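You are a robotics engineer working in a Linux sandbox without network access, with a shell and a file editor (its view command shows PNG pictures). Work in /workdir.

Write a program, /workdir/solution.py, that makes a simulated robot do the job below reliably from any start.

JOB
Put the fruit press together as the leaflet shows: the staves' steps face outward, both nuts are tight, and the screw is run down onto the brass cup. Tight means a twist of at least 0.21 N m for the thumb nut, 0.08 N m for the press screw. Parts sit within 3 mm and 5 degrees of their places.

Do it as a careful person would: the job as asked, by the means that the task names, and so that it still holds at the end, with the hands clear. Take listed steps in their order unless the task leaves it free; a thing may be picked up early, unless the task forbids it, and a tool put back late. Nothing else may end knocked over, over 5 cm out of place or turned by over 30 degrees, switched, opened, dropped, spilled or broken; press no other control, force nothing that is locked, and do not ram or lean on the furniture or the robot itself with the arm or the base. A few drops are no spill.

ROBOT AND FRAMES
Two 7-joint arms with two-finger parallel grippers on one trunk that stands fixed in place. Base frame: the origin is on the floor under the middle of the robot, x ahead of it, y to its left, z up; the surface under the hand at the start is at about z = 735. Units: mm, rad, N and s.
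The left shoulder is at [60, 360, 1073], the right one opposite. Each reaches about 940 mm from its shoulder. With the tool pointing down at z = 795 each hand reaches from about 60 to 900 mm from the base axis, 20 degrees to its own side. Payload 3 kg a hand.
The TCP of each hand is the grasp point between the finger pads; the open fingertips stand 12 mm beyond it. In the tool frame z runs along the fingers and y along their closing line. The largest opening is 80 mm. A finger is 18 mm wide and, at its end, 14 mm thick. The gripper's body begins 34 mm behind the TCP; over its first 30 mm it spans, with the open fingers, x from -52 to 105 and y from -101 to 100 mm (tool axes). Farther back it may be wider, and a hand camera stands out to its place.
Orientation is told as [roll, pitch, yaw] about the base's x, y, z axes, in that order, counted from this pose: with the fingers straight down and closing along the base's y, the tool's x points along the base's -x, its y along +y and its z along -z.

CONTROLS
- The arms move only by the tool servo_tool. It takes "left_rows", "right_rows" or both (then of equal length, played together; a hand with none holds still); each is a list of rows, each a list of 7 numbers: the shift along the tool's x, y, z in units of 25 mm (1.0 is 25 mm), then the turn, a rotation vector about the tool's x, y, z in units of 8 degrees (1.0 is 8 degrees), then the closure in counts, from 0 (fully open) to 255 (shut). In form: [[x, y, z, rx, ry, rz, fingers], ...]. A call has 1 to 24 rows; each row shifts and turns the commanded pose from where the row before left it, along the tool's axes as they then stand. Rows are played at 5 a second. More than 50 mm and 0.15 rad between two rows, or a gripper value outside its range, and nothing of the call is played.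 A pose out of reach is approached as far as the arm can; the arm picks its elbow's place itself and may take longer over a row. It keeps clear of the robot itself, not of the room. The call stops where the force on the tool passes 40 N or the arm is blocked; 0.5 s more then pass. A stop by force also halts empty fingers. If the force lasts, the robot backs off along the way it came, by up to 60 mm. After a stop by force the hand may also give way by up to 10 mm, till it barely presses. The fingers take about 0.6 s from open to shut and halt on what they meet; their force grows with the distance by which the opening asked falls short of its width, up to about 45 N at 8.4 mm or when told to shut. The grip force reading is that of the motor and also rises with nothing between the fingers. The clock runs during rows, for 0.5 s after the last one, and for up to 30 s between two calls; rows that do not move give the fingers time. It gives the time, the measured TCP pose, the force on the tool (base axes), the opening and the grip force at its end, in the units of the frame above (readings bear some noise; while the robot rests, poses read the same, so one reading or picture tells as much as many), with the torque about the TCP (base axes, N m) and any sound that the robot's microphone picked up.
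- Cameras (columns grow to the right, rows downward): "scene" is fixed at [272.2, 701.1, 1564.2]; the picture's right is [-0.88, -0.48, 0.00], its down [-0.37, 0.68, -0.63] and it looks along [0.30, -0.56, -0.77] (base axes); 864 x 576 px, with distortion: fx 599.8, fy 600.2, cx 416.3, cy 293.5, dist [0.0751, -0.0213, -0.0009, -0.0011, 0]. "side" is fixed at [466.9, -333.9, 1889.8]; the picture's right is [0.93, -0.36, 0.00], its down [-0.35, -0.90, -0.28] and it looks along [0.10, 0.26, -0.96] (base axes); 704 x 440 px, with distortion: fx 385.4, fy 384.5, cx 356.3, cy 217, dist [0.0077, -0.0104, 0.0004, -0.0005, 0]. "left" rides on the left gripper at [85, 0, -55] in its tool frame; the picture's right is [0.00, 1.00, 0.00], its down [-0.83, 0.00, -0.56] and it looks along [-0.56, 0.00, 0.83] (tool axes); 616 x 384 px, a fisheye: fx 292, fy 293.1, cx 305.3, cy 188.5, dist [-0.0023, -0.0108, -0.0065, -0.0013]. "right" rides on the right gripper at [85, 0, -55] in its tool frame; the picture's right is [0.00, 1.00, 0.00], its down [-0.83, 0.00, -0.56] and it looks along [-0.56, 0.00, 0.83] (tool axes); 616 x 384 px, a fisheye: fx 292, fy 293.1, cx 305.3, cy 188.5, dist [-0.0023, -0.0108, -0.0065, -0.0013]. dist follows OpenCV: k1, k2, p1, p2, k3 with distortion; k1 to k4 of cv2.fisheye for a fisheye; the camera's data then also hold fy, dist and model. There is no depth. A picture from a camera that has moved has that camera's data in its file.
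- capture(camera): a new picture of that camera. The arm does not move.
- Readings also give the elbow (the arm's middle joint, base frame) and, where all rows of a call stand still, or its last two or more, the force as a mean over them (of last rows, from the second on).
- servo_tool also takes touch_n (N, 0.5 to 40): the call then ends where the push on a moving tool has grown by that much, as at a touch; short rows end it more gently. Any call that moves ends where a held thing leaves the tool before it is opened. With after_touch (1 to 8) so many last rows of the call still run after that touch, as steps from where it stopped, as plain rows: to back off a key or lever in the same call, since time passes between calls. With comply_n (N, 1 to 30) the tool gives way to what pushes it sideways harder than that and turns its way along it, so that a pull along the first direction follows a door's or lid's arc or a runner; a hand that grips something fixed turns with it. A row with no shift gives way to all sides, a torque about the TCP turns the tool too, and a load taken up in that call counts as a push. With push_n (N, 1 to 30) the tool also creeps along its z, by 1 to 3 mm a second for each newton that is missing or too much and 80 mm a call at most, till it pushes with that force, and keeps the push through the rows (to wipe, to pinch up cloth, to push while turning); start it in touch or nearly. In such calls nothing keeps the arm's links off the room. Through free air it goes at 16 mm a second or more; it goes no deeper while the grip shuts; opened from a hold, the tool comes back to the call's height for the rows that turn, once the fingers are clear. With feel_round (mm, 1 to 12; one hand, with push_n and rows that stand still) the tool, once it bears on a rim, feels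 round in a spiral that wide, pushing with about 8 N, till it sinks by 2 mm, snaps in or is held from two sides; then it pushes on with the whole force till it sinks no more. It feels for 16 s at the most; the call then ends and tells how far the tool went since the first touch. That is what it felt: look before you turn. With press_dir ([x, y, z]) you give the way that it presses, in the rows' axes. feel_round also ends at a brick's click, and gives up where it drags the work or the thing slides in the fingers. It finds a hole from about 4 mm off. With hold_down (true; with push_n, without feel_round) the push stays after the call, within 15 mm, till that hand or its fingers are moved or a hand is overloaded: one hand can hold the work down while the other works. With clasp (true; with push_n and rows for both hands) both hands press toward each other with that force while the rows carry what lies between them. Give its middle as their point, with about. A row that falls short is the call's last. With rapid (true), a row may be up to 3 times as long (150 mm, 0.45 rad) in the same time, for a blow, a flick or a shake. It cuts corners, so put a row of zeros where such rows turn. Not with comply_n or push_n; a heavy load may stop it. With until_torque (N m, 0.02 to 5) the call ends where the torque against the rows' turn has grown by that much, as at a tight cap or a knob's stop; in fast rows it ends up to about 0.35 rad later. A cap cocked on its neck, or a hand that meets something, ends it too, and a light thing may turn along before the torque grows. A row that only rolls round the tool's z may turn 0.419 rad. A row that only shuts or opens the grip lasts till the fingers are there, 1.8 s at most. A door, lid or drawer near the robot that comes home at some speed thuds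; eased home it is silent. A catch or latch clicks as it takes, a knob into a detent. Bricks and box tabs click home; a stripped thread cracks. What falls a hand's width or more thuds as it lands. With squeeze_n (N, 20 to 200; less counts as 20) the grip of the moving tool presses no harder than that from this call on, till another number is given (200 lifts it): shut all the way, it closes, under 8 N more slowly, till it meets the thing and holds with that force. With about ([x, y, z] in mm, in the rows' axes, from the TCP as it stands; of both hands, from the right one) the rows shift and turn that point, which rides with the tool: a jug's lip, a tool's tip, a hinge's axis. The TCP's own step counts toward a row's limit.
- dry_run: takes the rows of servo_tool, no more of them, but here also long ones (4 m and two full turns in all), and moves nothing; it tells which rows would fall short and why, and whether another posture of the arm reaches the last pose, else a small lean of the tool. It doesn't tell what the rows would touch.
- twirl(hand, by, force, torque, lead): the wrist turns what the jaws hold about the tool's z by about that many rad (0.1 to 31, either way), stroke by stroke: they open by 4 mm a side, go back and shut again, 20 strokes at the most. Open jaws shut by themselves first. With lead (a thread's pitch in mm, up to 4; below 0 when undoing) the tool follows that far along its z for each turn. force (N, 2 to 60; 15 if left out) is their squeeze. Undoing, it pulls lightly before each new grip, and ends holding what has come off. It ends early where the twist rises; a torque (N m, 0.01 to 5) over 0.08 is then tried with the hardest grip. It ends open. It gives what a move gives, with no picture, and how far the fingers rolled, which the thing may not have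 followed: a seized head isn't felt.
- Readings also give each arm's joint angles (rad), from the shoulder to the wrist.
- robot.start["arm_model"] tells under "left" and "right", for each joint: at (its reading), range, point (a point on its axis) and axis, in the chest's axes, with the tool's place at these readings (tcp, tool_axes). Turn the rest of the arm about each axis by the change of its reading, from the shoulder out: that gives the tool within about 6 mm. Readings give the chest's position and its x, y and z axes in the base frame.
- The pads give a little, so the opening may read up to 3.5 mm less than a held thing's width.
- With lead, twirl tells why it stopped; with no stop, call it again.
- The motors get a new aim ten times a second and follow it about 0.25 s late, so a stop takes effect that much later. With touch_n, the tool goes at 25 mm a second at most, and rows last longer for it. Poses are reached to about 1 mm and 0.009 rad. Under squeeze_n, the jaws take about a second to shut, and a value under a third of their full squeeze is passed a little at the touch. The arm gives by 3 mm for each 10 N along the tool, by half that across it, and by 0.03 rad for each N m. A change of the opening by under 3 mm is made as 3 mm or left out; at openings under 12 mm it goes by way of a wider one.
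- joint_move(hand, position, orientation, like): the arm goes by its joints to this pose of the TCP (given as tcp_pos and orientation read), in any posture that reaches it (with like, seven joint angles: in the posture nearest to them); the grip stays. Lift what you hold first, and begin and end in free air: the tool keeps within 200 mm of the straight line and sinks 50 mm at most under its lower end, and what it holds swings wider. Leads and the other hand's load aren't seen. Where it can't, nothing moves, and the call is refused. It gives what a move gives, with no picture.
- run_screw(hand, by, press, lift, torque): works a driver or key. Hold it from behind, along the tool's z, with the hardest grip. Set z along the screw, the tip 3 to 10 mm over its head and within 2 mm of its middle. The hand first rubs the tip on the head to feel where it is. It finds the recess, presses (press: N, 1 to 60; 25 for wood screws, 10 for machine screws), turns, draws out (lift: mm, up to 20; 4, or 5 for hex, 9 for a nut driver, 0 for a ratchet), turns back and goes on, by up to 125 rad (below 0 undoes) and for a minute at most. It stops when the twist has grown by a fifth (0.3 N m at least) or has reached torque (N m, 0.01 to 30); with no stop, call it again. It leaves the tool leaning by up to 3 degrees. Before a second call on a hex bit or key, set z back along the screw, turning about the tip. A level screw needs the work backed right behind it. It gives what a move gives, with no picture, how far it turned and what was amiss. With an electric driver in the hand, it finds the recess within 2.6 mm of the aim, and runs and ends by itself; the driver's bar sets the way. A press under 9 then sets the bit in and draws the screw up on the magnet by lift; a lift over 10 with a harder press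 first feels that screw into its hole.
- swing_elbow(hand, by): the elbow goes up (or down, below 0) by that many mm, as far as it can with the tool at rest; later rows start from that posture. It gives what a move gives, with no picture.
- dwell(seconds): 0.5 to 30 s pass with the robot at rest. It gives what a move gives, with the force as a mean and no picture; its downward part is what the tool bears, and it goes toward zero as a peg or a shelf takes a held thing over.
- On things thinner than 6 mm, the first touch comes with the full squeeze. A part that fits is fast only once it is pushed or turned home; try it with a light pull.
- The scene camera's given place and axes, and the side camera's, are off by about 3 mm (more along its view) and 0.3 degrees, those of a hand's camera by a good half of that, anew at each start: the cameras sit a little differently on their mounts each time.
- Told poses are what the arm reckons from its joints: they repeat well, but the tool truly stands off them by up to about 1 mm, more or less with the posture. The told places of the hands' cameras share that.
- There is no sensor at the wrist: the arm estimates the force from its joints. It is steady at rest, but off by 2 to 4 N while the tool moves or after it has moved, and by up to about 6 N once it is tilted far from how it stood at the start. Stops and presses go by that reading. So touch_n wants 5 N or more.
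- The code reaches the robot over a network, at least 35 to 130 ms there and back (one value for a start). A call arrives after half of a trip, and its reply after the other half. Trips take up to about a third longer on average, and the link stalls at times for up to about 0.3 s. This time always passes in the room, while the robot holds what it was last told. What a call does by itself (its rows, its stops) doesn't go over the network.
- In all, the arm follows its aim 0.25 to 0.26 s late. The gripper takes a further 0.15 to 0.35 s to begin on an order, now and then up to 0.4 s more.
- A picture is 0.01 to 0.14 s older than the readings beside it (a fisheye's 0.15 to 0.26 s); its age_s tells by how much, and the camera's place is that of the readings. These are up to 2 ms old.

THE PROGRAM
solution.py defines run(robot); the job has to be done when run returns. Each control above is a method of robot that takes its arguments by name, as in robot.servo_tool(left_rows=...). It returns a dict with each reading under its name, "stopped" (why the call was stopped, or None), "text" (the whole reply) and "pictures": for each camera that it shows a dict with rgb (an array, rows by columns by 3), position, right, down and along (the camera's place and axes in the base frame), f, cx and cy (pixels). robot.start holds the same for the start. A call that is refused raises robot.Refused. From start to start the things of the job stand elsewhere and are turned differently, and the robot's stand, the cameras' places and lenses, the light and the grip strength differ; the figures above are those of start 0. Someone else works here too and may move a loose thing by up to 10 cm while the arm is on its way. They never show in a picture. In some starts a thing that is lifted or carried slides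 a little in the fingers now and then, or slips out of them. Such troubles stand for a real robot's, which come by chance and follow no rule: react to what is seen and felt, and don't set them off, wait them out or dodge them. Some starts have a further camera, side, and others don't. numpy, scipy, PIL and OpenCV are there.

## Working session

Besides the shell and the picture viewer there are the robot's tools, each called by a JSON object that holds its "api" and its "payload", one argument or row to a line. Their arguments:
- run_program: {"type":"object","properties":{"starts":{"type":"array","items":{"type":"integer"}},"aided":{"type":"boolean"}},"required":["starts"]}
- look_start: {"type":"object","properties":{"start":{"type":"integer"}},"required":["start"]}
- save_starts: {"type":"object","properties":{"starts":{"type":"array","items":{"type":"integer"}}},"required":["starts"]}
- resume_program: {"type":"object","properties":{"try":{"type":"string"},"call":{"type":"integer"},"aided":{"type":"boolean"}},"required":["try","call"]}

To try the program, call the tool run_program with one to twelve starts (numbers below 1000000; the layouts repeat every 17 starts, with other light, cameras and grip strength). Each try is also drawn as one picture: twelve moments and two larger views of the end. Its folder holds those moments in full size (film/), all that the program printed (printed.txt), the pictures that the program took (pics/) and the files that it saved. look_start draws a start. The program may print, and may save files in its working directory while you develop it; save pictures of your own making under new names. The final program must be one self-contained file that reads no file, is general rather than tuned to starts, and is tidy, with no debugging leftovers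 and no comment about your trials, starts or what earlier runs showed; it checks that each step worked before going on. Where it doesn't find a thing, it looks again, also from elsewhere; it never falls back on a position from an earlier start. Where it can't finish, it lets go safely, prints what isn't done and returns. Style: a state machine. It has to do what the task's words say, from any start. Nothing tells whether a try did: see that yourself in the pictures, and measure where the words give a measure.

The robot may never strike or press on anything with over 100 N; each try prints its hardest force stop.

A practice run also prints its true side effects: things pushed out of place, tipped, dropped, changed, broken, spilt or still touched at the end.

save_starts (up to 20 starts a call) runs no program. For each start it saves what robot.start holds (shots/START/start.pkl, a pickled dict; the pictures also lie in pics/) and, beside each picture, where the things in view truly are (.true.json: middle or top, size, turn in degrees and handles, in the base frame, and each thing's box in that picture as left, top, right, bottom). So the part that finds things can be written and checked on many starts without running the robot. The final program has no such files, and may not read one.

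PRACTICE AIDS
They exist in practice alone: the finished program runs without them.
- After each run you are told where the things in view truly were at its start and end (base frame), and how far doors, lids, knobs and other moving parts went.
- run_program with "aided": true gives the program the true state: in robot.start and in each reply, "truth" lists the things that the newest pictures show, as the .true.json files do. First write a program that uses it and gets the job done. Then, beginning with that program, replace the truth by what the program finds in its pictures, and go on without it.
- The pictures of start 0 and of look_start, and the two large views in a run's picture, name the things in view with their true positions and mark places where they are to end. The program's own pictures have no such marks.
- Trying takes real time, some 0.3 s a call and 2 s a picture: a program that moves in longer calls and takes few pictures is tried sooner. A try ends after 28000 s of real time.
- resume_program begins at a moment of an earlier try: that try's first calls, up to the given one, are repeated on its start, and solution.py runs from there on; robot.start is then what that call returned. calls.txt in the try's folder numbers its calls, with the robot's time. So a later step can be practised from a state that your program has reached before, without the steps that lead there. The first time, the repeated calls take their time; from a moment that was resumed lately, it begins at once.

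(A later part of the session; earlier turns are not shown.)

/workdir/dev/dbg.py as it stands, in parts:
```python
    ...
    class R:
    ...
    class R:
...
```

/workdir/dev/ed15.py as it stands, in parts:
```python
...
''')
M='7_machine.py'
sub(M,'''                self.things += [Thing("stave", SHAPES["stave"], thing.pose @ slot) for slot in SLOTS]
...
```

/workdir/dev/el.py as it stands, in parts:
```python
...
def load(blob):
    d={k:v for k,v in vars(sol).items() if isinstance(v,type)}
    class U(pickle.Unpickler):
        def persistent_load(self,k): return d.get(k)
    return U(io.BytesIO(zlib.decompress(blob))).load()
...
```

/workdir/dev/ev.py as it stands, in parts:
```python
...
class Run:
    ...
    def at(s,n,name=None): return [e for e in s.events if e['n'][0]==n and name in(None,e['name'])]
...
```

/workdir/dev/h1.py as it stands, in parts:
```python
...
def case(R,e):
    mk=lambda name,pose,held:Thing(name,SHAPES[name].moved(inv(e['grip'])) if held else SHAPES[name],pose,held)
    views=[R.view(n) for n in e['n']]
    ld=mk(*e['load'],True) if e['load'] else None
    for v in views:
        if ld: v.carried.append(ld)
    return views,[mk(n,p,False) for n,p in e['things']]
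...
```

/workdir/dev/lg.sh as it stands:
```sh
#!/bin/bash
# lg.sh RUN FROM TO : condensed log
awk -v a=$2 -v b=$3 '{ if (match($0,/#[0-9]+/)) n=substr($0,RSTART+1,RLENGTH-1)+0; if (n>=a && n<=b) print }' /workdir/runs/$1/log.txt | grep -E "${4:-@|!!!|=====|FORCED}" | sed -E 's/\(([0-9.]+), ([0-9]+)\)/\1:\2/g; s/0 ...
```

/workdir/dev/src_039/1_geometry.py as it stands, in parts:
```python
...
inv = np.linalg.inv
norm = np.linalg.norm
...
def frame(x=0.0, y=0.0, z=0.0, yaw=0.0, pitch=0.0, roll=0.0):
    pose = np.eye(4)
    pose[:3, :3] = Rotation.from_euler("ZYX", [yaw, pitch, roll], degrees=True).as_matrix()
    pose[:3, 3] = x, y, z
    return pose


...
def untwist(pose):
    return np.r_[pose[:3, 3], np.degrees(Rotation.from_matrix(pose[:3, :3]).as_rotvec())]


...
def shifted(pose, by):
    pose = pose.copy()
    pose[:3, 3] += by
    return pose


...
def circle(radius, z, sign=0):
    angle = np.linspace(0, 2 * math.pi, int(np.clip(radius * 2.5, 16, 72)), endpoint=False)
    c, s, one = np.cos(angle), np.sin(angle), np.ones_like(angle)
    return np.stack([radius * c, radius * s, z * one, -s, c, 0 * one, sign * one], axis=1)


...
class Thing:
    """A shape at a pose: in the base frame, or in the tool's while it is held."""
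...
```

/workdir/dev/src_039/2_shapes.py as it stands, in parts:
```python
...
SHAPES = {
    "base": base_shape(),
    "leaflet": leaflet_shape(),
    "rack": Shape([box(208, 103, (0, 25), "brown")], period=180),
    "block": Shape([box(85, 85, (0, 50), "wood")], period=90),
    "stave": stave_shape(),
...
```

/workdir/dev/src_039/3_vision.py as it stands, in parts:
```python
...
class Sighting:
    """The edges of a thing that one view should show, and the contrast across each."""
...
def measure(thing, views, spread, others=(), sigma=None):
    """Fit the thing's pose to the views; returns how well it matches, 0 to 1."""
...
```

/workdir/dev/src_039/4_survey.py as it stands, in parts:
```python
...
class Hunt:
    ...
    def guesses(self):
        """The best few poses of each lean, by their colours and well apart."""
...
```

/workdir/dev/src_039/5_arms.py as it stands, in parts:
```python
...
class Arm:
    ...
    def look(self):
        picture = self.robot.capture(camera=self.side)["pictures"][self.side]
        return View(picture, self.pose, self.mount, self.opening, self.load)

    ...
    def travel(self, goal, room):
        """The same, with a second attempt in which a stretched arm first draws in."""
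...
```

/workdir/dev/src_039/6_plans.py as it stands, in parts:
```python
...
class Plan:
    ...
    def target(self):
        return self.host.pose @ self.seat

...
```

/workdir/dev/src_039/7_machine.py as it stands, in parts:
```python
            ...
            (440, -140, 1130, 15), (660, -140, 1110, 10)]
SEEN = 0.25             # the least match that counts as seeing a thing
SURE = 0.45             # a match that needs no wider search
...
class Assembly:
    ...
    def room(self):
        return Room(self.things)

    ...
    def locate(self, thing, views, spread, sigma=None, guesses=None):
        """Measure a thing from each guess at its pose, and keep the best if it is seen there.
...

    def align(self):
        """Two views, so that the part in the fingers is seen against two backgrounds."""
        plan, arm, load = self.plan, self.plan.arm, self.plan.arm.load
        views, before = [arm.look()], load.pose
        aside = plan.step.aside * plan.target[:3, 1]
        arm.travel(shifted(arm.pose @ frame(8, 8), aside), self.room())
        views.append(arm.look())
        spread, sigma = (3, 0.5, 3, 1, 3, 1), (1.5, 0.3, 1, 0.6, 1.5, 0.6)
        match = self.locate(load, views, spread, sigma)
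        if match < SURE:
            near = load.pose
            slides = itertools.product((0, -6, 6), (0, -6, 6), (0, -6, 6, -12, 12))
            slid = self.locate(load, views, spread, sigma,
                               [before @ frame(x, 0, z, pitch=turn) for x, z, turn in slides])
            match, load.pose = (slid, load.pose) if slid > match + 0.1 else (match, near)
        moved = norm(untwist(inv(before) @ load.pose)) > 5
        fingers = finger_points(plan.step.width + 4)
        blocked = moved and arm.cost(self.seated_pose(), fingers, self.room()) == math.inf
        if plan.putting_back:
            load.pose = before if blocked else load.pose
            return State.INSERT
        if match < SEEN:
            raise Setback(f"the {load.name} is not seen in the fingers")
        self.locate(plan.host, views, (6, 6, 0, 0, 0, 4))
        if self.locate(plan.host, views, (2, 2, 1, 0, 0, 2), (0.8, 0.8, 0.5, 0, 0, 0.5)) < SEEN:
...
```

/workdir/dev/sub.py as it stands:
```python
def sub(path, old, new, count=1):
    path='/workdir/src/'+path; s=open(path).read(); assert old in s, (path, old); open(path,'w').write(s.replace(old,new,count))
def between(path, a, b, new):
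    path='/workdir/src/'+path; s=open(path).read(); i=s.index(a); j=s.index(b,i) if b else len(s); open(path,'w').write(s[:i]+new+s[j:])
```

```bash
cd /workdir/dev; cat > g3.py <<'E'
from h1 import *
import collections, sol
# bench: events of given kinds, matched again under picture variants
def variants(rgb):
    f=rgb.astype(np.float32); G=lambda a,s:cv2.GaussianBlur(a,(0,0),s)
    g=lambda a,p,ref=110:ref/p*((a+4)/ref)**p
    b=G(f,.6)
    return {'plain':b,'g.6':g(b,.6),'g.4':g(b,.4),'g.6u':g(b,.6)+.6*(g(b,.6)-G(g(b,.6),2))}
runs=sorted(glob.glob('/workdir/runs/03[89]_start*'))[int(sys.argv[1])::2]
out=[]
for d in runs:
    name=d.split('/')[-1]; R=Run(name)
    st=[(c[0],c[1]) for c in R.D['checks']]; seen=set(); cnt=collections.Counter()
    for e in R.events:
        if e.get('hunt'): continue
        state=[s for n,s in st if n<e['n'][-1]][-1]
        key=(state,e['name'],e['held'])
        if (key,e['n'][-1]) in seen or cnt[key]>=2: continue
        if not (state=='ALIGN' and e['held'] or state in('GRASP','CHECK')): continue
        if e['name'] not in('nut','screw','stave','beam','wide hoop'): continue
        seen.add((key,e['n'][-1])); cnt[key]+=1
        views,others=case(R,e)
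        raws=[variants(cv2.imread(R.pic[n])[:,:,::-1]) for n in e['n']]
        for var in raws[0]:
            for v,r in zip(views,raws): v.image=r[var]
            res=[]
            for off in (np.eye(4),frame(9,9,0,yaw=15),frame(-9,7,5,yaw=-15)):
                if e['held']:
                    t=views[0].carried[1]; t.pose=e['before']@off
                    m=measure(t,views,(3,.5,3,1,3,1),others,(1.5,.3,1,.6,1.5,.6))
                else:
                    t=Thing(e['name'],SHAPES[e['name']],e['after']@off)
                    m=measure(t,views,(3,3,0,0,0,6),others)
                res.append((m,untwist(inv(e['after'])@t.pose)))
            out.append((key,name,e['n'][-1],var,res))
pickle.dump(out,open(f'/tmp/g3_{sys.argv[1]}.pkl','wb'))
E
cat > g4.py <<'E'
import pickle,numpy as np,collections
o=pickle.load(open('/tmp/g3_0.pkl','rb'))+pickle.load(open('/tmp/g3_1.pkl','rb'))
T=collections.defaultdict(list)
for key,name,n,var,res in o: T[key,var].append((res[0][0],max(res[1][0],res[2][0]),np.linalg.norm(res[0][1][:3])))
for k in sorted(T,key=lambda k:k[0]):
    a=np.array(T[k]); print(k,len(a),'true',np.percentile(a[:,0],[0,8,50]).round(2),'null',np.percentile(a[:,1],[50,90,100]).round(2),'move',np.percentile(a[:,2],[50,90,100]).round(1))
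E
time (OMP_NUM_THREADS=1 python3 g3.py 0 & OMP_NUM_THREADS=1 python3 g3.py 1; wait); python3 g4.py
```

```text
(('ALIGN', 'beam', True), 'plain') 25 true [0.35 0.45 0.61] null [0.13 0.25 0.3 ] move [0. 0. 0.]
(('ALIGN', 'beam', True), 'g.6') 25 true [0.4  0.51 0.66] null [0.15 0.26 0.3 ] move [0.1 0.2 0.6]
(('ALIGN', 'beam', True), 'g.4') 25 true [0.44 0.54 0.69] null [0.17 0.27 0.3 ] move [0.2 0.3 0.8]
(('ALIGN', 'beam', True), 'g.6u') 25 true [0.45 0.57 0.73] null [0.19 0.3  0.31] move [0.1 0.3 0.4]
(('ALIGN', 'nut', True), 'plain') 48 true [0.2  0.44 0.64] null [0.16 0.19 0.24] move [0.  0.  1.9]
(('ALIGN', 'nut', True), 'g.6') 48 true [0.28 0.52 0.71] null [0.18 0.22 0.24] move [0.3 0.7 3.5]
(('ALIGN', 'nut', True), 'g.4') 48 true [0.31 0.54 0.73] null [0.19 0.23 0.26] move [0.5 1.1 3. ]
(('ALIGN', 'nut', True), 'g.6u') 48 true [0.35 0.65 0.75] null [0.23 0.25 0.27] move [0.3 0.6 9.4]
(('ALIGN', 'screw', True), 'plain') 25 true [0.24 0.5  0.58] null [0.2  0.22 0.23] move [0.  0.  3.7]
(('ALIGN', 'screw', True), 'g.6') 25 true [0.26 0.55 0.6 ] null [0.21 0.23 0.25] move [0.2 0.4 3.7]
(('ALIGN', 'screw', True), 'g.4') 25 true [0.27 0.55 0.61] null [0.22 0.25 0.26] move [0.3 0.6 3.9]
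(('ALIGN', 'screw', True), 'g.6u') 25 true [0.29 0.57 0.62] null [0.25 0.28 0.29] move [0.1 0.4 3.9]
(('ALIGN', 'stave', True), 'plain') 48 true [0.58 0.63 0.74] null [0.2  0.24 0.27] move [0. 0. 0.]
(('ALIGN', 'stave', True), 'g.6') 48 true [0.6  0.64 0.74] null [0.22 0.26 0.27] move [0.3 0.5 0.7]
(('ALIGN', 'stave', True), 'g.4') 48 true [0.59 0.64 0.73] null [0.23 0.26 0.28] move [0.5 0.8 1.1]
(('ALIGN', 'stave', True), 'g.6u') 48 true [0.65 0.69 0.76] null [0.26 0.33 0.36] move [0.3 0.5 1.1]
(('ALIGN', 'wide hoop', True), 'plain') 24 true [0.59 0.64 0.7 ] null [0.19 0.22 0.23] move [0. 0. 0.]
(('ALIGN', 'wide hoop', True), 'g.6') 24 true [0.6  0.63 0.71] null [0.2  0.23 0.25] move [0.3 0.5 0.7]
(('ALIGN', 'wide hoop', True), 'g.4') 24 true [0.59 0.61 0.7 ] null [0.21 0.24 0.26] move [0.4 0.7 0.9]
(('ALIGN', 'wide hoop', True), 'g.6u') 24 true [0.66 0.66 0.76] null [0.27 0.31 0.34] move [0.3 0.6 0.7]
(('CHECK', 'beam', False), 'plain') 24 true [0.64 0.69 0.77] null [0.14 0.16 0.23] move [0. 0. 0.]
(('CHECK', 'beam', False), 'g.6') 24 true [0.62 0.71 0.77] null [0.16 0.2  0.25] move [0.1 0.1 0.1]
(('CHECK', 'beam', False), 'g.4') 24 true [0.61 0.69 0.76] null [0.17 0.21 0.25] move [0.1 0.2 0.2]
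(('CHECK', 'beam', False), 'g.6u') 24 true [0.66 0.73 0.79] null [0.2  0.23 0.29] move [0.1 0.1 0.1]
(('CHECK', 'nut', False), 'plain') 48 true [0.42 0.51 0.66] null [0.17 0.22 0.28] move [0.  0.  0.1]
(('CHECK', 'nut', False), 'g.6') 48 true [0.52 0.61 0.72] null [0.2  0.26 0.33] move [0.1 0.1 0.1]
(('CHECK', 'nut', False), 'g.4') 48 true [0.56 0.64 0.73] null [0.21 0.27 0.3 ] move [0.1 0.2 0.3]
(('CHECK', 'nut', False), 'g.6u') 48 true [0.58 0.66 0.75] null [0.24 0.31 0.33] move [0.1 0.1 0.2]
(('CHECK', 'screw', False), 'plain') 24 true [0.49 0.52 0.59] null [0.22 0.27 0.29] move [0.  0.1 0.4]
(('CHECK', 'screw', False), 'g.6') 24 true [0.51 0.52 0.6 ] null [0.24 0.27 0.29] move [0.1 0.2 0.2]
(('CHECK', 'screw', False), 'g.4') 24 true [0.5  0.51 0.6 ] null [0.25 0.29 0.3 ] move [0.1 0.2 0.3]
(('CHECK', 'screw', False), 'g.6u') 24 true [0.52 0.56 0.63] null [0.29 0.33 0.34] move [0.1 0.2 0.3]
(('CHECK', 'stave', False), 'plain') 48 true [0.48 0.49 0.63] null [0.25 0.29 0.31] move [0.  0.  0.1]
(('CHECK', 'stave', False), 'g.6') 48 true [0.48 0.52 0.64] null [0.26 0.3  0.32] move [0.  0.1 0.2]
(('CHECK', 'stave', False), 'g.4') 48 true [0.48 0.53 0.63] null [0.28 0.31 0.33] move [0.1 0.1 0.3]
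(('CHECK', 'stave', False), 'g.6u') 48 true [0.55 0.59 0.69] null [0.3  0.34 0.34] move [0.  0.1 1.1]
(('CHECK', 'wide hoop', False), 'plain') 24 true [0.63 0.69 0.79] null [0.29 0.39 0.48] move [0.1 0.2 0.3]
(('CHECK', 'wide hoop', False), 'g.6') 24 true [0.64 0.7  0.82] null [0.35 0.48 0.63] move [0.1 0.3 2.6]
(('CHECK', 'wide hoop', False), 'g.4') 24 true [0.58 0.71 0.81] null [0.37 0.51 0.61] move [0.1 0.4 0.4]
(('CHECK', 'wide hoop', False), 'g.6u') 24 true [0.72 0.76 0.83] null [0.37 0.5  0.66] move [0.1 0.2 0.3]
(('GRASP', 'beam', False), 'plain') 24 true [0.44 0.5  0.61] null [0.12 0.14 0.15] move [0.  0.  0.2]
(('GRASP', 'beam', False), 'g.6') 24 true [0.49 0.62 0.68] null [0.14 0.17 0.18] move [0.1 0.1 0.3]
(('GRASP', 'beam', False), 'g.4') 24 true [0.51 0.64 0.72] null [0.16 0.19 0.21] move [0.1 0.2 0.3]
(('GRASP', 'beam', False), 'g.6u') 24 true [0.56 0.66 0.74] null [0.17 0.22 0.23] move [0.  0.1 0.2]
(('GRASP', 'nut', False), 'plain') 48 true [0.   0.47 0.62] null [0.14 0.18 0.23] move [0.  0.  0.7]
(('GRASP', 'nut', False), 'g.6') 48 true [0.   0.58 0.68] null [0.17 0.21 0.26] move [0.  0.1 1.1]
(('GRASP', 'nut', False), 'g.4') 48 true [0.   0.59 0.71] null [0.19 0.22 0.28] move [0.  0.1 1.1]
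(('GRASP', 'nut', False), 'g.6u') 48 true [0.02 0.62 0.73] null [0.21 0.26 0.33] move [0.  0.1 2.7]
(('GRASP', 'screw', False), 'plain') 25 true [0.6  0.61 0.68] null [0.15 0.19 0.24] move [0. 0. 0.]
(('GRASP', 'screw', False), 'g.6') 25 true [0.62 0.63 0.69] null [0.18 0.2  0.26] move [0.  0.1 0.2]
(('GRASP', 'screw', False), 'g.4') 25 true [0.62 0.63 0.7 ] null [0.18 0.21 0.27] move [0.1 0.1 0.2]
(('GRASP', 'screw', False), 'g.6u') 25 true [0.64 0.65 0.72] null [0.22 0.25 0.29] move [0.  0.1 0.2]
(('GRASP', 'stave', False), 'plain') 48 true [0.42 0.47 0.59] null [0.24 0.28 0.31] move [0.  0.  0.1]
(('GRASP', 'stave', False), 'g.6') 48 true [0.44 0.52 0.63] null [0.26 0.3  0.32] move [0.1 0.1 0.2]
(('GRASP', 'stave', False), 'g.4') 48 true [0.43 0.55 0.64] null [0.26 0.31 0.34] move [0.1 0.2 0.4]
(('GRASP', 'stave', False), 'g.6u') 48 true [0.51 0.61 0.68] null [0.3  0.35 0.39] move [0.1 0.2 0.3]
(('GRASP', 'wide hoop', False), 'plain') 24 true [0.44 0.5  0.64] null [0.14 0.17 0.18] move [0. 0. 0.]
(('GRASP', 'wide hoop', False), 'g.6') 24 true [0.52 0.56 0.68] null [0.17 0.18 0.2 ] move [0.  0.1 0.1]
(('GRASP', 'wide hoop', False), 'g.4') 24 true [0.55 0.58 0.7 ] null [0.18 0.2  0.22] move [0.  0.1 0.1]
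(('GRASP', 'wide hoop', False), 'g.6u') 24 true [0.58 0.59 0.72] null [0.21 0.23 0.26] move [0.  0.1 0.3]
real	3m37.689s
user	6m57.687s
sys	0m4.245s
```

```bash
cd /workdir/dev; cat > g5.py <<'E'
from h1 import *
R=Run('039_start84'); ims=[]
for n in (500,355,389):
    e=[e for e in R.events if e['n'][-1]==n and e['held']][0]
    views,others=case(R,e); t=views[0].carried[1]; t.pose=np.eye(4)
    G=lambda a,s:cv2.GaussianBlur(a,(0,0),s)
    im=cv2.imread(R.pic[e['n'][0]]).astype(np.float32); im=(255*(im/255)**.5).astype(np.uint8)
    s=Sighting(views[0],t,others,3); k=4; x0,y0=250,(125 if n==500 else 225)
    w,h=120,(230 if n==500 else 115)
    big=cv2.resize(im[y0:y0+h,x0:x0+w],None,fx=k,fy=k,interpolation=cv2.INTER_CUBIC)
    for p in s.pixels: cv2.circle(big,(int((p[0]-x0+.5)*k),int((p[1]-y0+.5)*k)),1,(0,255,0),-1)
    ims.append(big)
cv2.imwrite('/workdir/out/a.png',np.hstack([ims[0],np.vstack(ims[1:])]))
E
python3 g5.py; cd ..; dev/lg.sh 039_start84 484 520 "." 150 | grep -v "^[A-Z]" | head -30
```

```text
  #484 t1252 r 1  [589.1 13.1 938.8 113.5 0.3 1.0] F[-1.1 -2.5 0.6] Tz -0.1 w 30.6  
  #485 t1253 r 2  [589.1 13.1 938.8 112.5 0.2 0.9] F[0.5 0.3 0.4] Tz 0.33 w 30.6  
  #486 t1254 r 2  [589.1 13.1 938.7 110.9 0.2 0.9] F[-1.7 -1.6 2.2] Tz 0.28 w 30.6  
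  #487 t1255 r 1  [589.0 13.2 938.7 110.3 0.1 0.9] F[0.1 0.7 0.3] Tz -0.05 w 46.5  
  #488 t1257 r 5  [588.8 12.9 983.8 110.3 0.1 0.9] F[1.5 2.1 2.4] Tz -0.2 w 46.5  
    @489 nut m0.58 [-0.5 0.2 0.3 -0.0 -1.5 -12.2] -> [588.9 13.0 924.2 98.4]
===== screw right grip [0.0 0.0 112.0 0.0 0.0 0.0] () seat [0 0 -32 0 0 0]
  #490 t1261 r 15  [441.2 -447.2 893.4 81.7 0.4 0.4] F[0.2 -0.2 0.7] Tz -0.13 w 39.6  
    @491 screw m0.65 [-2.0 -0.1 0.0 0.0 0.0 0.3] -> [441.9 -449.3 735.0 82.2]
  #493 t1264 r 12 touch_n=8 [441.9 -448.6 848.0 82.2 -0.0 -0.3] F[-0.4 0.0 2.4] Tz 0.01 w 39.6  
    @494 screw m0.68 [0.1 0.0 0.0 0.0 0.0 -0.0] -> [441.9 -449.2 735.0 82.1]
  #495 t1265 r 1  [441.9 -448.6 848.1 82.2 -0.0 -0.3] F[-0.4 0.0 2.5] Tz 0.02 w 23.1  
  #496 t1266 r 4  [441.4 -448.4 872.1 82.2 -0.0 -0.3] F[-0.2 0.7 -1.3] Tz -0.18 w 23.1  
  #497 t1270 r 17  [592.9 -85.5 1068.6 91.7 -0.1 0.3] F[-2.2 0.4 1.1] Tz -0.26 w 23.1  
  #499 t1272 r 3  [584.9 -93.3 1068.6 91.7 -0.1 0.3] F[0.4 1.0 0.8] Tz -0.04 w 23.1  
    @500 screw(held) m0.24 [0.0 0.0 0.0 0.0 0.0 0.0] -> [0.0 0.0 0.0 0.0 0.0 0.0]
    @500 screw(held) m0.33 [-0.4 -0.2 6.9 -0.8 -1.3 0.5] -> [-0.4 -0.2 6.9 -0.8 -1.3 0.5]
  !!! the screw is not seen in the fingers
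  #501 t1277 r 4  [584.7 -93.6 1092.8 91.7 -0.1 0.3] F[0.2 0.2 -0.7] Tz -0.22 w 23.1  
  #502 t1278 r 3  [593.1 -84.8 1068.7 91.7 -0.1 0.3] F[-0.4 -0.5 -0.2] Tz -0.13 w 23.1  
  #504 t1279 r 3  [585.5 -93.2 1068.7 91.8 0.3 0.3] F[-0.3 1.5 0.4] Tz -0.17 w 23.1  
    @505 screw(held) m0.24 [0.0 0.0 0.0 0.0 0.0 0.0] -> [0.0 0.0 0.0 0.0 0.0 0.0]
    @505 screw(held) m0.34 [4.6 -0.9 3.0 -0.7 3.0 2.9] -> [4.6 -0.9 3.0 -0.7 3.0 2.9]
  !!! the screw is not seen in the fingers
  #506 t1284 r 4  [585.8 -93.2 1093.2 91.7 0.3 0.3] F[-0.7 2.1 0.6] Tz -0.05 w 23.1  
  #507 t1285 r 3  [593.6 -85.2 1068.9 92.2 0.0 0.3] F[-1.0 0.3 0.1] Tz -0.29 w 23.1  
  #509 t1286 r 3  [585.4 -93.3 1069.2 92.2 0.0 0.3] F[0.0 0.7 -2.4] Tz -0.21 w 23.1  
    @510 screw(held) m0.25 [0.0 0.0 0.0 0.0 0.0 0.0] -> [0.0 0.0 0.0 0.0 0.0 0.0]
    @510 screw(held) m0.35 [5.0 -0.9 2.9 -0.4 2.2 2.8] -> [5.0 -0.9 2.9 -0.4 2.2 2.8]
    @510 beam m0.70 [0.2 0.1 -0.0 0.0 -0.0 0.1] -> [592.8 -85.3 907.4 91.9]
```

View /workdir/out/a.png

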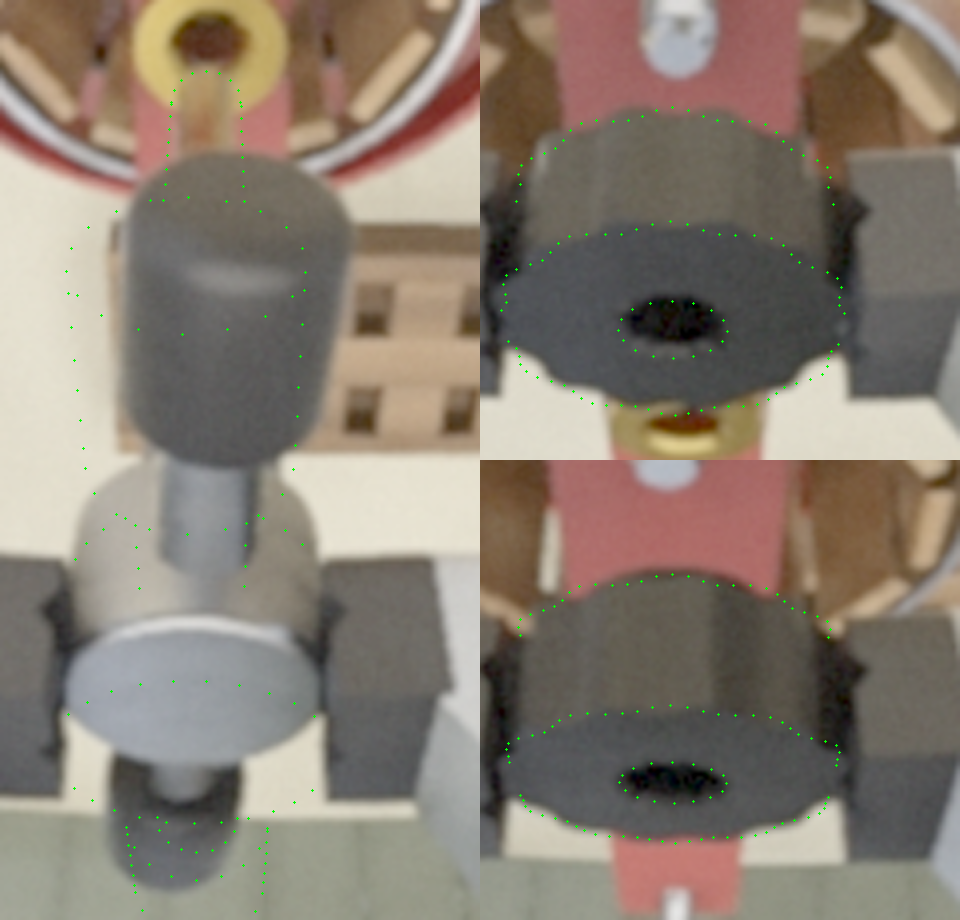

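```bash
cd /workdir/dev; cat > g6.py <<'E'
from h1 import *
import time
spread, sigma = (3, 0.5, 3, 1, 3, 1), (1.5, 0.3, 1, 0.6, 1.5, 0.6)
def loc(t,views,others,spread,sigma,guesses):
    r=[]
    for t.pose in guesses: r.append((measure(t,views,spread,others,sigma),t.pose))
    m,t.pose=max(r,key=lambda x:x[0]); return m
for run,ns in (('039_start84',(500,510,355,389)),('039_start87',(150,165)),('039_start101',(117,132)),('036_start79',(306,))):
    R=Run(run)
    for n in ns:
        e=[e for e in R.events if e['n'][-1]==n and e['held']][0]
        views,others=case(R,e); t=views[0].carried[1]; t0=time.time()
        turns=[frame(pitch=p) for p in (0,-6,6,-12,12)]+[frame(yaw=y) for y in (-8,8)]+[frame(roll=r) for r in (-7,7,-13,13)]
        m=loc(t,views,others,(3,1.5,3,3,3,4),(1.5,1,1.5,1.5,1.5,2),[frame(x,0,z)@T for x in (0,-6,6) for z in (0,-6,6,) for T in turns])
        a=untwist(t.pose)
        m2=loc(t,views,others,(3,1.5,3,3,3,4),(1.5,1,1.5,1.5,1.5,2),[t.pose])
        m3=loc(t,views,others,(3,1.5,3,3,3,4),(1.5,1,1.5,1.5,1.5,2),[t.pose])
        print(run,n,t.name,'%.2f'%m,a.round(1),'%.2f %.2f'%(m2,m3),untwist(t.pose).round(1),'%.1fs'%(time.time()-t0))
E
python3 g6.py; sed -n 1,110p ../src/6_plans.py
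```

```text
039_start84 500 screw 0.60 [-0.1 -0.1  6.4 -0.4  0.1  4.7] 0.60 0.60 [-0.1 -0.1  6.4 -0.5  0.1  4.7] 14.8s
039_start84 510 screw 0.60 [-0.2 -0.1  6.5 -0.5 -0.   4.8] 0.61 0.61 [-0.3 -0.1  6.5 -0.5 -0.1  4.8] 14.3s
039_start84 355 nut 0.50 [  0.   -0.    0.5   0.2   0.3 -13.1] 0.52 0.52 [ -0.1  -0.1   0.6  -0.2   0.3 -14.1] 6.8s
039_start84 389 nut 0.53 [-0.3  0.1  0.2  1.5 -0.2 10.3] 0.53 0.53 [-0.3  0.2  0.2  1.8 -0.2 11.4] 7.3s
039_start87 150 stave 0.69 [-2.2  2.6  6.9 12.8  2.8 -2.2] 0.64 0.74 [ 0.1  0.8 14.  12.7  1.8 -2.2] 7.9s
039_start87 165 stave 0.66 [-2.1  2.7  6.6 12.8  2.9 -2.2] 0.64 0.65 [-4.3  2.9  7.1 13.2  6.8 -2. ] 8.5s
039_start101 117 stave 0.61 [ 10.2  -1.2  -3.4 -10.5  -1.5   6.6] 0.58 0.58 [ 10.5  -1.1  -3.1 -10.5  -1.8   6.7] 7.0s
039_start101 132 stave 0.61 [  9.5  -1.1  -2.  -10.6  -1.3   6.3] 0.59 0.59 [ 10.6  -1.1  -3.2 -10.5  -1.7   6.7] 7.7s
036_start79 306 beam 0.70 [ 0.5 -0.2  2.  -1.3 -0.3  8.7] 0.69 0.69 [ 0.6 -0.2  1.9 -1.4 -0.4  8.6] 11.7s
# ---------------------------------------------------------------- the leaflet's steps

POOR = 30       # the cost of a grip that is used only if the part can't be got to a better place


@dataclass(eq=False)
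class Grip:
    """A way to hold a part: the tool's pose in the part's frame."""
    pose: np.ndarray
    approach: np.ndarray    # the same before the fingers close and turn the part into line
    cost: float = 0.0
    kind: tuple = ()        # shared by grips that are likely to fail alike

    @property
    def upright(self):
        return self.pose[2, 2] < -0.999 and norm(self.pose[:2, 3]) < 0.1


def pinches(x, y, floor, yaw=0, tilts=(0, 10, -10, 20, -20, 30, -30), cost=0.0, weight=1.0, roll=0):
    """Grips whose pads cover the point x, y and whose tips come down to the floor's height."""
    grips = []
    for tilt in tilts:
        height = floor + 6 * math.cos(math.radians(tilt)) + 9 * math.sin(math.radians(abs(tilt)))
        pads = hand_frame(x, y, height, yaw, tilt)
        grips.append(Grip(pads @ frame(z=-6), pads @ frame(roll=roll) @ frame(z=-6),
                          cost + weight * (tilt / 20) ** 2))
    return grips


def stave_grips():
    return [grip for yaw in (90, -90) for y in (0, -3.5, 3.5)
            for grip in pinches(-3, y, 83.5, yaw, (0, 10, -10, 20, -20, 30), abs(y) / 7)]


def hoop_grips(radius):
    """By a lug, the hand leaning outward."""
    grips = []
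    for tilt in (0, 10, 20, 30, 38):
        x = radius + 2 + 9 * math.cos(math.radians(tilt)) + 6 * math.sin(math.radians(tilt))
        grips += pinches(x, 0, 2, 0, [tilt], 0, 0.5) + pinches(x, 0, 2, 180, [-tilt], 1, 0.5)
    return grips


def low_grips(highest):
    """For a low round part; those that are high, off its middle or askew serve in tight places."""
    return pinches(0, 0, 2, weight=3) + [
        grip for x, roll in ((0, 0), (-5, 0), (-5, 5), (-5, -5))
        for grip in pinches(x, 0, highest, 0, (0, 6, 12, 15, 22), 5 - x + 2 * abs(roll), roll=roll)]


def beam_grips():
    """By its sides; held far off its middle, it may sag in the fingers."""
    return [grip for x, cost in ((0, 0), (-25, 3), (25, 3), (50, POOR)) for roll in (0, 9, -9)
            for grip in pinches(x, 0, 7.5 if roll else 5, cost=cost + abs(roll) / 2, roll=roll)]


@dataclass
class Step:
    """One kind of part and where it goes."""
    name: str
    host: str           # the thing that takes it
    seats: list         # its poses in the host's frame
    depth: float        # how far above its seat it begins to go in
    width: float        # of the place where it is held
    grips: list
    thread: float = 0.0     # how much of that depth it is screwed down
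    play: float = 16.0      # how much wider than the part the fingers open
    aside: float = 0.0      # how far it has to be moved aside to show the place that takes it
    settles: float = 2.0    # from how far above its seat it slides home by itself

    @property
    def opening(self):
        return self.width + self.play

    def __post_init__(self):
        room = Room([Thing(self.name, SHAPES[self.name], np.eye(4))])
        self.grips = [grip for grip in self.grips
                      if room.gaps(apply(grip.approach, PALM), 8).min() > 5
                      and room.gaps((grip.pose @ CAMERA)[None, :3, 3], 40).min() > 36]


STEPS = [
    Step("stave", "base", POCKETS, 18, 8, stave_grips()),
    Step("wide hoop", "base", [frame(z=FLOOR, yaw=90)], 82, 9.8, hoop_grips(68.3)),
    Step("narrow hoop", "base", [frame(z=127, yaw=90)], 18, 9.8, hoop_grips(62.2)),
    Step("plate", "base", [frame(z=FLOOR)], 82, 27.2, pinches(0, 0, 53)),
    Step("cup", "plate", [frame(z=59.5)], 12.5, 35.6, low_grips(8)),
    Step("beam", "base", [frame(z=SHOULDER)], 32, 29.8, beam_grips(), aside=45, settles=25),
    Step("nut", "base", [frame(x, z=190) for x in (-POST, POST)], 14.5, 30.5, low_grips(8), 7.5),
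    Step("screw", "beam", [frame(z=-32)], 58, 23.4, pinches(0, 0, 100, weight=20), 21),
]
TABLETOP = Thing("table", Shape([]), np.eye(4))


@dataclass
class Plan:
    """Which arm takes which part where, and how it holds it."""
    step: Step
    arm: Arm
    part: Thing
    grip: Grip
    host: Thing
    seat: np.ndarray    # the part's pose to be, in the host's frame
    passing: bool = False       # whether the part is only picked up for the other hand
    dragging: bool = False      # whether it is only slid along, under the shut fingers
    tries: int = 0

    @property
    def target(self):
        return self.host.pose @ self.seat
```

```bash
cd /workdir/dev; cat > g7.py <<'E'
from h1 import *
import re
def loc(t,views,others,spread,sigma,guesses):
    r=[]
    for t.pose in guesses: r.append((measure(t,views,spread,others,sigma),t.pose))
    m,t.pose=max(r,key=lambda x:x[0]); return m
turns=[frame(pitch=p) for p in (0,-6,6,-12,12)]+[frame(yaw=y) for y in (-8,8)]+[frame(roll=r) for r in (-7,7,-13,13)]
for d in sorted(glob.glob('/workdir/runs/03[689]_start*')):
    run=d.split('/')[-1]; last=None; ns=[]
    for l in open(d+'/log.txt'):
        m=re.match(r'\s+@(\d+) .*\(held\)',l)
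        if m: last=int(m.group(1))
        if 'did not go in' in l: ns.append(last)
    if not ns: continue
    R=Run(run)
    for n in ns[:4]:
        e=[e for e in R.events if e['n'][-1]==n and e['held']][-1]
        views,others=case(R,e); t=views[0].carried[1]
        m1=loc(t,views,others,(3,1.5,3,3,3,4),(1.5,1,1.5,1.5,1.5,2),[e['after']]); p1=t.pose
        m=loc(t,views,others,(3,1.5,3,3,3,4),(1.5,1,1.5,1.5,1.5,2),[e['after']@frame(x,0,z)@T for x in (0,) for z in (0,-6,6,) for T in turns])
        foot=lambda p:(p@inv(e['grip']))[:3,3]
        print(run[2:],n,t.name,'%.2f'%e['m'],untwist(e['after']).round(1),'| %.2f'%m1,(foot(p1)-foot(e['after'])).round(1),'| %.2f'%m,untwist(t.pose).round(1),(foot(t.pose)-foot(e['after'])).round(1))
E
python3 g7.py
```

```text
6_start66 49 stave 0.75 [-0.9  0.   0.1 -0.3  0.2 -0.3] | 0.76 [-0.   0.1  0.1] | 0.77 [-0.7  0.   0.  -0.4  0.1 -0.6] [-0.   0.1 -0.1]
6_start69 280 beam 0.55 [0.2 0.  1.6 0.3 3.6 1.3] | 0.70 [-0.5  0.3  0.2] | 0.72 [0.2 0.5 1.5 2.1 2.6 3.9] [-0.5  0.2  0.1]
6_start70 383 screw 0.33 [-0.9  0.2  2.4 -0.6 -1.5  0.2] | 0.55 [ 4.2  3.1 -0.8] | 0.55 [-0.1 -0.2  1.6 -2.4  0.1 -5.1] [ 4.2  3.1 -0.8]
6_start79 297 beam 0.34 [ 0.4 -0.1  1.4  0.2 -0.5  1.1] | 0.71 [-0.2 -0.1  0.2] | 0.71 [ 0.1 -0.1  1.6 -0.3 -0.4  5. ] [-0.3 -0.1  0.2]
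6_start79 306 beam 0.29 [ 0.4  0.1  2.   0.7 -0.3  0.2] | 0.33 [ 0.2  0.1 -0.2] | 0.69 [ 0.6 -0.1  1.9 -1.3 -0.4  8.6] [ 0.1  0.2 -0.1]
6_start79 315 beam 0.30 [ 0.9 -0.   1.8  0.1 -1.   1.5] | 0.33 [-0.2 -0.1  0. ] | 0.69 [ 0.6 -0.2  2.  -1.4 -0.9  8.6] [-0.2  0.1  0.2]
6_start79 324 beam 0.30 [ 1.1 -0.   1.8 -0.4 -1.2  2.3] | 0.34 [-0.2 -0.2  0.1] | 0.70 [ 0.8 -0.2  2.  -1.5 -1.   8.5] [-0.2 -0.1  0.2]
8_start93 172 stave 0.42 [ 1.7 -0.   0.4  0.7 -2.6  0.1] | 0.41 [ 2.9 -0.7  2.1] | 0.44 [-0.8 -0.2  3.2  0.6 -0.   1.4] [ 1.5 -0.7  4.3]
9_start101 329 plate 0.68 [ 0.6 -0.   3.3 -0.2  1.7  0. ] | 0.71 [-0.6 -0.1  1. ] | 0.72 [ 1.3  0.   4.4 -0.1  0.4  8. ] [-0.7 -0.1  1.1]
9_start101 339 plate 0.70 [ 0.4 -0.   9.2 -0.4  1.3  0. ] | 0.72 [-0.5  0.   0.9] | 0.73 [ 1.2 -0.  10.4 -0.3 -0.1 -8. ] [-0.6 -0.   1.2]
9_start104 66 stave 0.50 [-1.8 -0.4 -0.2 -2.7  3.4 -0.4] | 0.55 [ 0.3  0.3 -0.4] | 0.81 [-0.6 -0.   8.7 -2.8 -0.1 -0.5] [-4.4  0.4  9.1]
9_start104 73 stave 0.56 [-2.7 -0.3  1.1 -2.9  3.3 -0.6] | 0.61 [-1.3  0.2  2.6] | 0.85 [-0.8 -0.   8.9 -2.9 -0.3 -0.3] [-4.   0.2  8. ]
9_start104 81 stave 0.66 [-1.6  0.   5.  -2.8  0.6 -1. ] | 0.83 [-1.9  0.   3.7] | 0.84 [-0.5 -0.   8.6 -2.8 -1.2 -0.3] [-1.9  0.1  3.5]
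9_start84 82 stave 0.64 [-1.4 -0.3  0.7 -1.4  2.4 -0. ] | 0.74 [3.4 0.3 0.6] | 0.75 [-3.8 -0.3  2.7 -1.7  6.  -0.4] [3.5 0.3 0.8]
9_start84 91 stave 0.71 [-2.7 -0.4  0.6 -2.1  5.5 -0.1] | 0.77 [-0.   0.   0.4] | 0.78 [-1.9 -0.1  5.5 -2.   3.8 -0.5] [-2.1  0.1  5.5]
9_start84 98 stave 0.75 [-3.7 -0.3  1.2 -2.2  6.1 -0.3] | 0.75 [-0.1 -0.   0.3] | 0.79 [-2.2 -0.1  5.8 -2.2  3.9 -0.5] [-2.1  0.1  5.3]
9_start84 105 stave 0.75 [-4.4 -0.3  1.6 -2.3  6.6 -0.3] | 0.75 [-0.   0.   0.2] | 0.80 [-2.3 -0.1  5.8 -2.2  4.  -0.4] [-2.1  0.1  5.2]
9_start87 171 stave 0.22 [0. 0. 0. 0. 0. 0.] | 0.15 [-1.9 -2.5  1.4] | 0.72 [ 1.6  0.7 13.  12.5  1.2 -2.4] [  3.2 -20.6  11. ]
```

```bash
cd /workdir/dev; cat sub.py; cat > ed16.py <<'E'
from sub import *
between('7_machine','''    def align(self):''','''        moved = norm(untwist(inv(before) @ load.pose)) > 5
''','''    def locate_load(self, views):
        """Measure the part in the fingers; at any sign that it has slid, from many guesses."""
        load = self.plan.arm.load
        before = load.pose
        match = self.locate(load, views, (3, 0.5, 3, 1, 3, 1), (1.5, 0.3, 1, 0.6, 1.5, 0.6))
        near = load.pose
        if match < SURE or self.plan.tries or norm(untwist(inv(before) @ near)) > 2.5:
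            spread, sigma = (3, 1.5, 3, 3, 3, 4), (1.5, 1, 1.5, 1.5, 1.5, 2)
            slid = self.locate(load, views, spread, sigma, [before @ slide for slide in SLIDES])
            if slid > max(match + 0.05, 0.35):
                return slid
            load.pose = near
        return match

    def align(self):
        """Two views, so that the part in the fingers is seen against two backgrounds."""
        plan, arm, load = self.plan, self.plan.arm, self.plan.arm.load
        views, before = [arm.look()], load.pose
        aside = plan.step.aside * plan.target[:3, 1]
        arm.travel(shifted(arm.pose @ frame(8, 8), aside), self.room())
        views.append(arm.look())
        match = self.locate_load(views)
''')
sub('7_machine','''SEEN = 0.25 ''','''SWAYS = ([frame(pitch=turn) for turn in (0, -6, 6, -12, 12)] + [frame(yaw=-8), frame(yaw=8)]
         + [frame(roll=turn) for turn in (-7, 7, -13, 13)])
SLIDES = [frame(x, 0, z) @ sway for x in (0, -6, 6) for z in (0, -6, 6, 12) for sway in SWAYS]
SEEN = 0.25 ''')
E
python3 ed16.py; cd ..; ./build.sh; grep -n -A42 "def locate_load" src/7_machine.py
```

```text
def sub(path, old, new, count=1):
    path='/workdir/src/'+path; s=open(path).read(); assert old in s, (path, old); open(path,'w').write(s.replace(old,new,count))
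def between(path, a, b, new):
    path='/workdir/src/'+path; s=open(path).read(); i=s.index(a); j=s.index(b,i) if b else len(s); open(path,'w').write(s[:i]+new+s[j:])Traceback (most recent call last):
  File "/workdir/dev/ed16.py", line 2, in <module>
    between('7_machine','''    def align(self):''','''        moved = norm(untwist(inv(before) @ load.pose)) > 5
    ~~~~~~~^^^^^^^^^^^^^^^^^^^^^^^^^^^^^^^^^^^^^^^^^^^^^^^^^^^^^^^^^^^^^^^^^^^^^^^^^^^^^^^^^^^^^^^^^^^^^^^^^^^^^
    ''','''    def locate_load(self, views):
    ^^^^^^^^^^^^^^^^^^^^^^^^^^^^^^^^^^^^^^^^
    ...<20 lines>...
            match = self.locate_load(views)
            ^^^^^^^^^^^^^^^^^^^^^^^^^^^^^^^
    ''')
    ^^^^
  File "/workdir/dev/sub.py", line 4, in between
    path='/workdir/src/'+path; s=open(path).read(); i=s.index(a); j=s.index(b,i) if b else len(s); open(path,'w').write(s[:i]+new+s[j:])
                                 ~~~~^^^^^^
FileNotFoundError: [Errno 2] No such file or directory: '/workdir/src/7_machine'
```

```bash
cd /workdir/dev; sed -i "s/'7_machine'/'7_machine.py'/" ed16.py; python3 ed16.py; cd ..; ./build.sh; cd dev; cat > g8.py <<'E'
from h1 import *
import types
runs=sorted(glob.glob('/workdir/runs/03[89]_start*'))[int(sys.argv[1])::2]
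tot=0
for d in runs:
    run=d.split('/')[-1]; R=Run(run); seen=set()
    for e in R.events:
        if not e['held'] or e['n'][-1] in seen: continue
        seen.add(e['n'][-1]); tot+=1
        mv=norm(untwist(inv(e['before'])@e['after']))
        if e['m']>=.45 and mv<=2.5: continue
        views,others=case(R,e); t=views[0].carried[1]; t.pose=e['before']
        A=Assembly.__new__(Assembly); A.things=others; A.fitted=[]
        A.plan=types.SimpleNamespace(arm=types.SimpleNamespace(load=t),tries=0)
        m=A.locate_load(views)
        foot=lambda p:(p@inv(e['grip']))[:3,3]
        if m!=e['m'] and norm(untwist(inv(e['after'])@t.pose))>.3: print(run[2:],e['n'][-1],t.name,'%.2f'%e['m'],untwist(e['after']).round(1),'| %.2f'%m,untwist(t.pose).round(1),(foot(t.pose)-foot(e['after'])).round(1),flush=True)
        else: print('.',end='')
print(tot)
E
time (OMP_NUM_THREADS=1 python3 g8.py 0 > /tmp/a0 & OMP_NUM_THREADS=1 python3 g8.py 1 > /tmp/a1; wait); cat /tmp/a0 /tmp/a1 | sed -E 's/ +/ /g'
```

```text
8_start81 66 stave 0.71 [-0.2 0. 2.7 -1.2 1.1 -0.2] | 0.79 [-1.2 0.1 3.8 -1.6 1.6 -1.9] [-0.2 0.4 1. ]
...........8_start93 290 beam 0.35 [-0.4 0.3 0.9 0.1 0.1 -0.1] | 0.49 [ 0.9 1. 0. 8.5 0.1 -0.1] [ 1.3 -2.1 -1.1]
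8_start96 278 beam 0.74 [ 1.1 -0.5 1.5 -1. -1.8 0.1] | 0.81 [ 1.3 -0.5 1. -3.4 -4.1 -1.2] [-1.2 1.2 -0.2]
.9_start100 278 beam 0.51 [-1.3 0.2 1. 2.3 0. 0.3] | 0.64 [-0.6 0.6 0.7 4.9 0. -0.2] [ 0.6 -0.6 -0.3]
9_start102 270 beam 0.43 [-2.1 0.1 1.2 1.4 -0.1 0.6] | 0.74 [-0.8 0.9 0.5 7. 0. -0.4] [ 1.3 -1.3 -0.8]
9_start104 66 stave 0.50 [-1.8 -0.4 -0.2 -2.7 3.4 -0.4] | 0.82 [-0.8 -0. 8.9 -2.7 -0. -0.4] [-4.5 0.4 9.3]
9_start104 81 stave 0.66 [-1.6 0. 5. -2.8 0.6 -1. ] | 0.84 [-0.9 -0. 9. -2.8 -1. -0.3] [-2. 0. 3.9]
....9_start87 150 stave 0.07 [0. 0. 0. 0. 0. 0.] | 0.77 [ 0.8 0.8 13.7 12.6 1.3 -2.3] [ 2.6 -20.9 11.7]
9_start87 155 stave 0.16 [0. 0. 0. 0. 0. 0.] | 0.76 [ 0.9 0.8 13.8 12.6 1.3 -2.2] [ 2.7 -20.8 11.8]
9_start87 160 stave 0.14 [0. 0. 0. 0. 0. 0.] | 0.77 [ 0.8 0.8 13.8 12.6 1.4 -2.2] [ 2.7 -20.8 11.8]
9_start87 165 stave 0.13 [0. 0. 0. 0. 0. 0.] | 0.76 [ 0.9 0.7 13.7 12.6 1.3 -2.2] [ 2.8 -20.8 11.7]
9_start87 171 stave 0.15 [0. 0. 0. 0. 0. 0.] | 0.80 [ 0.9 0.8 13.8 12.6 1.5 -2.2] [ 3. -20.8 11.7]
9_start87 465 nut 0.31 [ 0.7 -0.3 -0.3 0.6 -0.9 -0.4] | 0.66 [ 0.6 -0. -0.3 0.1 -0.2 -10.7] [0.1 0.3 0.1]
226
8_start85 273 beam 0.50 [-2.6 0.4 1.2 2.7 -0.3 0.3] | 0.76 [-1.4 0.9 0.7 6.3 -0.3 -0.3] [ 1.2 -0.8 -0.6]
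8_start89 275 beam 0.66 [ 0.5 0.4 1.5 1.8 -5.2 0.5] | 0.76 [ 0.3 0.6 1.3 3.9 -7.1 1. ] [-1.2 -0.9 0.2]
..8_start91 134 stave 0.72 [0.8 0. 3.8 1.7 0.2 0.1] | 0.78 [ 0.5 -0. 4. 1.9 0.3 0.5] [-0.1 -0.1 0.2]
..9_start101 117 stave 0.10 [0. 0. 0. 0. 0. 0.] | 0.65 [ 0.7 -0.9 13.8 -11.9 0.3 2.1] [ 0.9 19.4 12.3]
9_start101 122 stave 0.08 [0. 0. 0. 0. 0. 0.] | 0.66 [ 0.7 -0.9 13.8 -11.9 0.3 2.1] [ 1. 19.4 12.3]
9_start101 127 stave 0.10 [0. 0. 0. 0. 0. 0.] | 0.64 [ 0.8 -0.9 13.8 -11.9 0.3 2.1] [ 1.1 19.4 12.3]
9_start101 132 stave 0.09 [0. 0. 0. 0. 0. 0.] | 0.64 [ 0.7 -0.8 13.9 -11.9 0.4 2. ] [ 1.1 19.5 12.3]
9_start101 138 stave 0.16 [0. 0. 0. 0. 0. 0.] | 0.77 [ 0.9 -0.8 14. -11.8 0.2 2.1] [ 1. 19.3 12.5]
..9_start84 82 stave 0.64 [-1.4 -0.3 0.7 -1.4 2.4 -0. ] | 0.75 [-1. -0.1 6.6 -1.6 3. -0.5] [1.3 0.3 5.7]
9_start84 91 stave 0.71 [-2.7 -0.4 0.6 -2.1 5.5 -0.1] | 0.79 [-2.3 -0.1 5.7 -2.1 4. -0.5] [-2.2 0.2 5.7]
9_start84 114 stave 0.62 [-5.7 -0.1 3. -2.1 3.4 -0.4] | 0.85 [-1.4 -0.1 4.6 -2.1 -3.8 -0.3] [-7.7 0.1 3. ]
9_start84 123 stave 0.58 [-6.3 0.2 3.9 -0.7 -1.1 -1.3] | 0.85 [-1.2 0.2 3.6 -0.8 -7.8 -1.6] [-6.2 0.1 0.2]
9_start84 132 stave 0.61 [-7.2 0.1 3.2 -1.4 -6.4 -0.9] | 0.85 [ -0.9 0. 2.1 -1.4 -11.8 -0.8] [-2.9 0. -1.4]
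9_start84 355 nut 0.20 [0. 0. 0. 0. 0. 0.] | 0.50 [ 0. -0. 0.5 0.2 0.3 -13.1] [ 0.1 -0.1 0.5]
9_start84 360 nut 0.21 [0. 0. 0. 0. 0. 0.] | 0.53 [ -0. -0. 0.5 0.1 0.3 -13. ] [ 0. -0. 0.5]
9_start84 365 nut 0.20 [0. 0. 0. 0. 0. 0.] | 0.51 [ 0.1 -0. 0.5 0.2 0.3 -12.9] [ 0.1 -0.1 0.5]
9_start84 370 nut 0.22 [0. 0. 0. 0. 0. 0.] | 0.48 [ 0.1 -0. 0.4 0.2 0.4 -12.9] [ 0.2 -0.1 0.4]
9_start84 375 nut 0.23 [0. 0. 0. 0. 0. 0.] | 0.63 [ -0.8 -0.1 1.1 0.1 -0. -14. ] [-0.9 -0.1 1.1]
9_start84 389 nut 0.30 [ 1.3 -0.2 -0.6 0.1 -0.8 -0.1] | 0.53 [-0.3 0.1 0.2 1.5 -0.2 10.3] [-1.5 0.2 0.8]
9_start84 500 screw 0.24 [0. 0. 0. 0. 0. 0.] | 0.60 [-0.1 -0.1 6.4 -0.4 0.1 4.7] [-0. 0.8 6.4]
9_start84 505 screw 0.24 [0. 0. 0. 0. 0. 0.] | 0.58 [-0.2 -0.1 6.5 -0.4 0. 4.8] [-0.2 0.8 6.5]
9_start84 510 screw 0.25 [0. 0. 0. 0. 0. 0.] | 0.60 [-0.2 -0.1 6.5 -0.5 -0. 4.8] [-0.2 1. 6.5]
9_start84 515 screw 0.38 [ 2.6 -0.9 4.6 -0.6 1.1 3.1] | 0.60 [ 0.2 -0. 6.2 -0.1 0.3 4.9] [-3.8 -0.1 1.6]
..9_start99 294 nut 0.28 [-3.1 0.4 -2.8 -0.4 -0.4 0.3] | 0.68 [ 0.5 -0.1 6.1 -0.4 -0.2 2.5] [ 3.6 -0.5 8.9]
.240
real	7m8.669s
user	13m30.876s
sys	0m17.564s
```

```bash
cd /workdir/dev; cat > g9.py <<'E'
from h1 import *
R=Run('039_start84'); ims=[]
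for n in (437,467,349):
    e=R.at(n)[0]
    views,others=case(R,e); t=Thing('nut',SHAPES['nut'],e['after'])
    r=[]
    for y in range(-15,15,5):
        t.pose=e['after']@frame(yaw=y); m=measure(t,views,(3,3,0,0,0,3),others); r.append('%.2f/%.0f'%(m,untwist(inv(e['after'])@t.pose)[5]))
    t.pose=e['after']; m=measure(t,views,(3,3,3,0,0,6),others)
    print(n,r,m,untwist(inv(e['after'])@t.pose).round(1))
    t.pose=e['after']
    im=cv2.imread(R.pic[n]).astype(np.float32); im=(255*(im/255)**.6).astype(np.uint8)
    s=Sighting(views[0],t,others,3); k=3; x0,y0=240,225; w,h=140,125
    big=cv2.resize(im[y0:y0+h,x0:x0+w],None,fx=k,fy=k,interpolation=cv2.INTER_CUBIC)
    for p in s.pixels: cv2.circle(big,(int((p[0]-x0+.5)*k),int((p[1]-y0+.5)*k)),1,(0,255,0),-1)
    ims.append(big)
cv2.imwrite('/workdir/out/a.png',np.hstack(ims))
E
python3 g9.py
```

```text
437 ['0.14/-13', '0.16/-10', '0.21/-1', '0.22/1', '0.22/2', '0.15/8'] 0.21723941129809293 [ 0.1  0.  -0.1  0.   0.   0.2]
467 ['0.15/-15', '0.16/-6', '0.28/-1', '0.29/-0', '0.29/1', '0.19/6'] 0.29737576640765534 [-0.3  0.   0.2  0.   0.  -0.1]
349 ['0.24/-16', '0.40/-3', '0.59/-0', '0.60/-0', '0.59/0', '0.43/2'] 0.6034325992781853 [ 0.2 -0.  -0.2  0.   0.  -0. ]
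```

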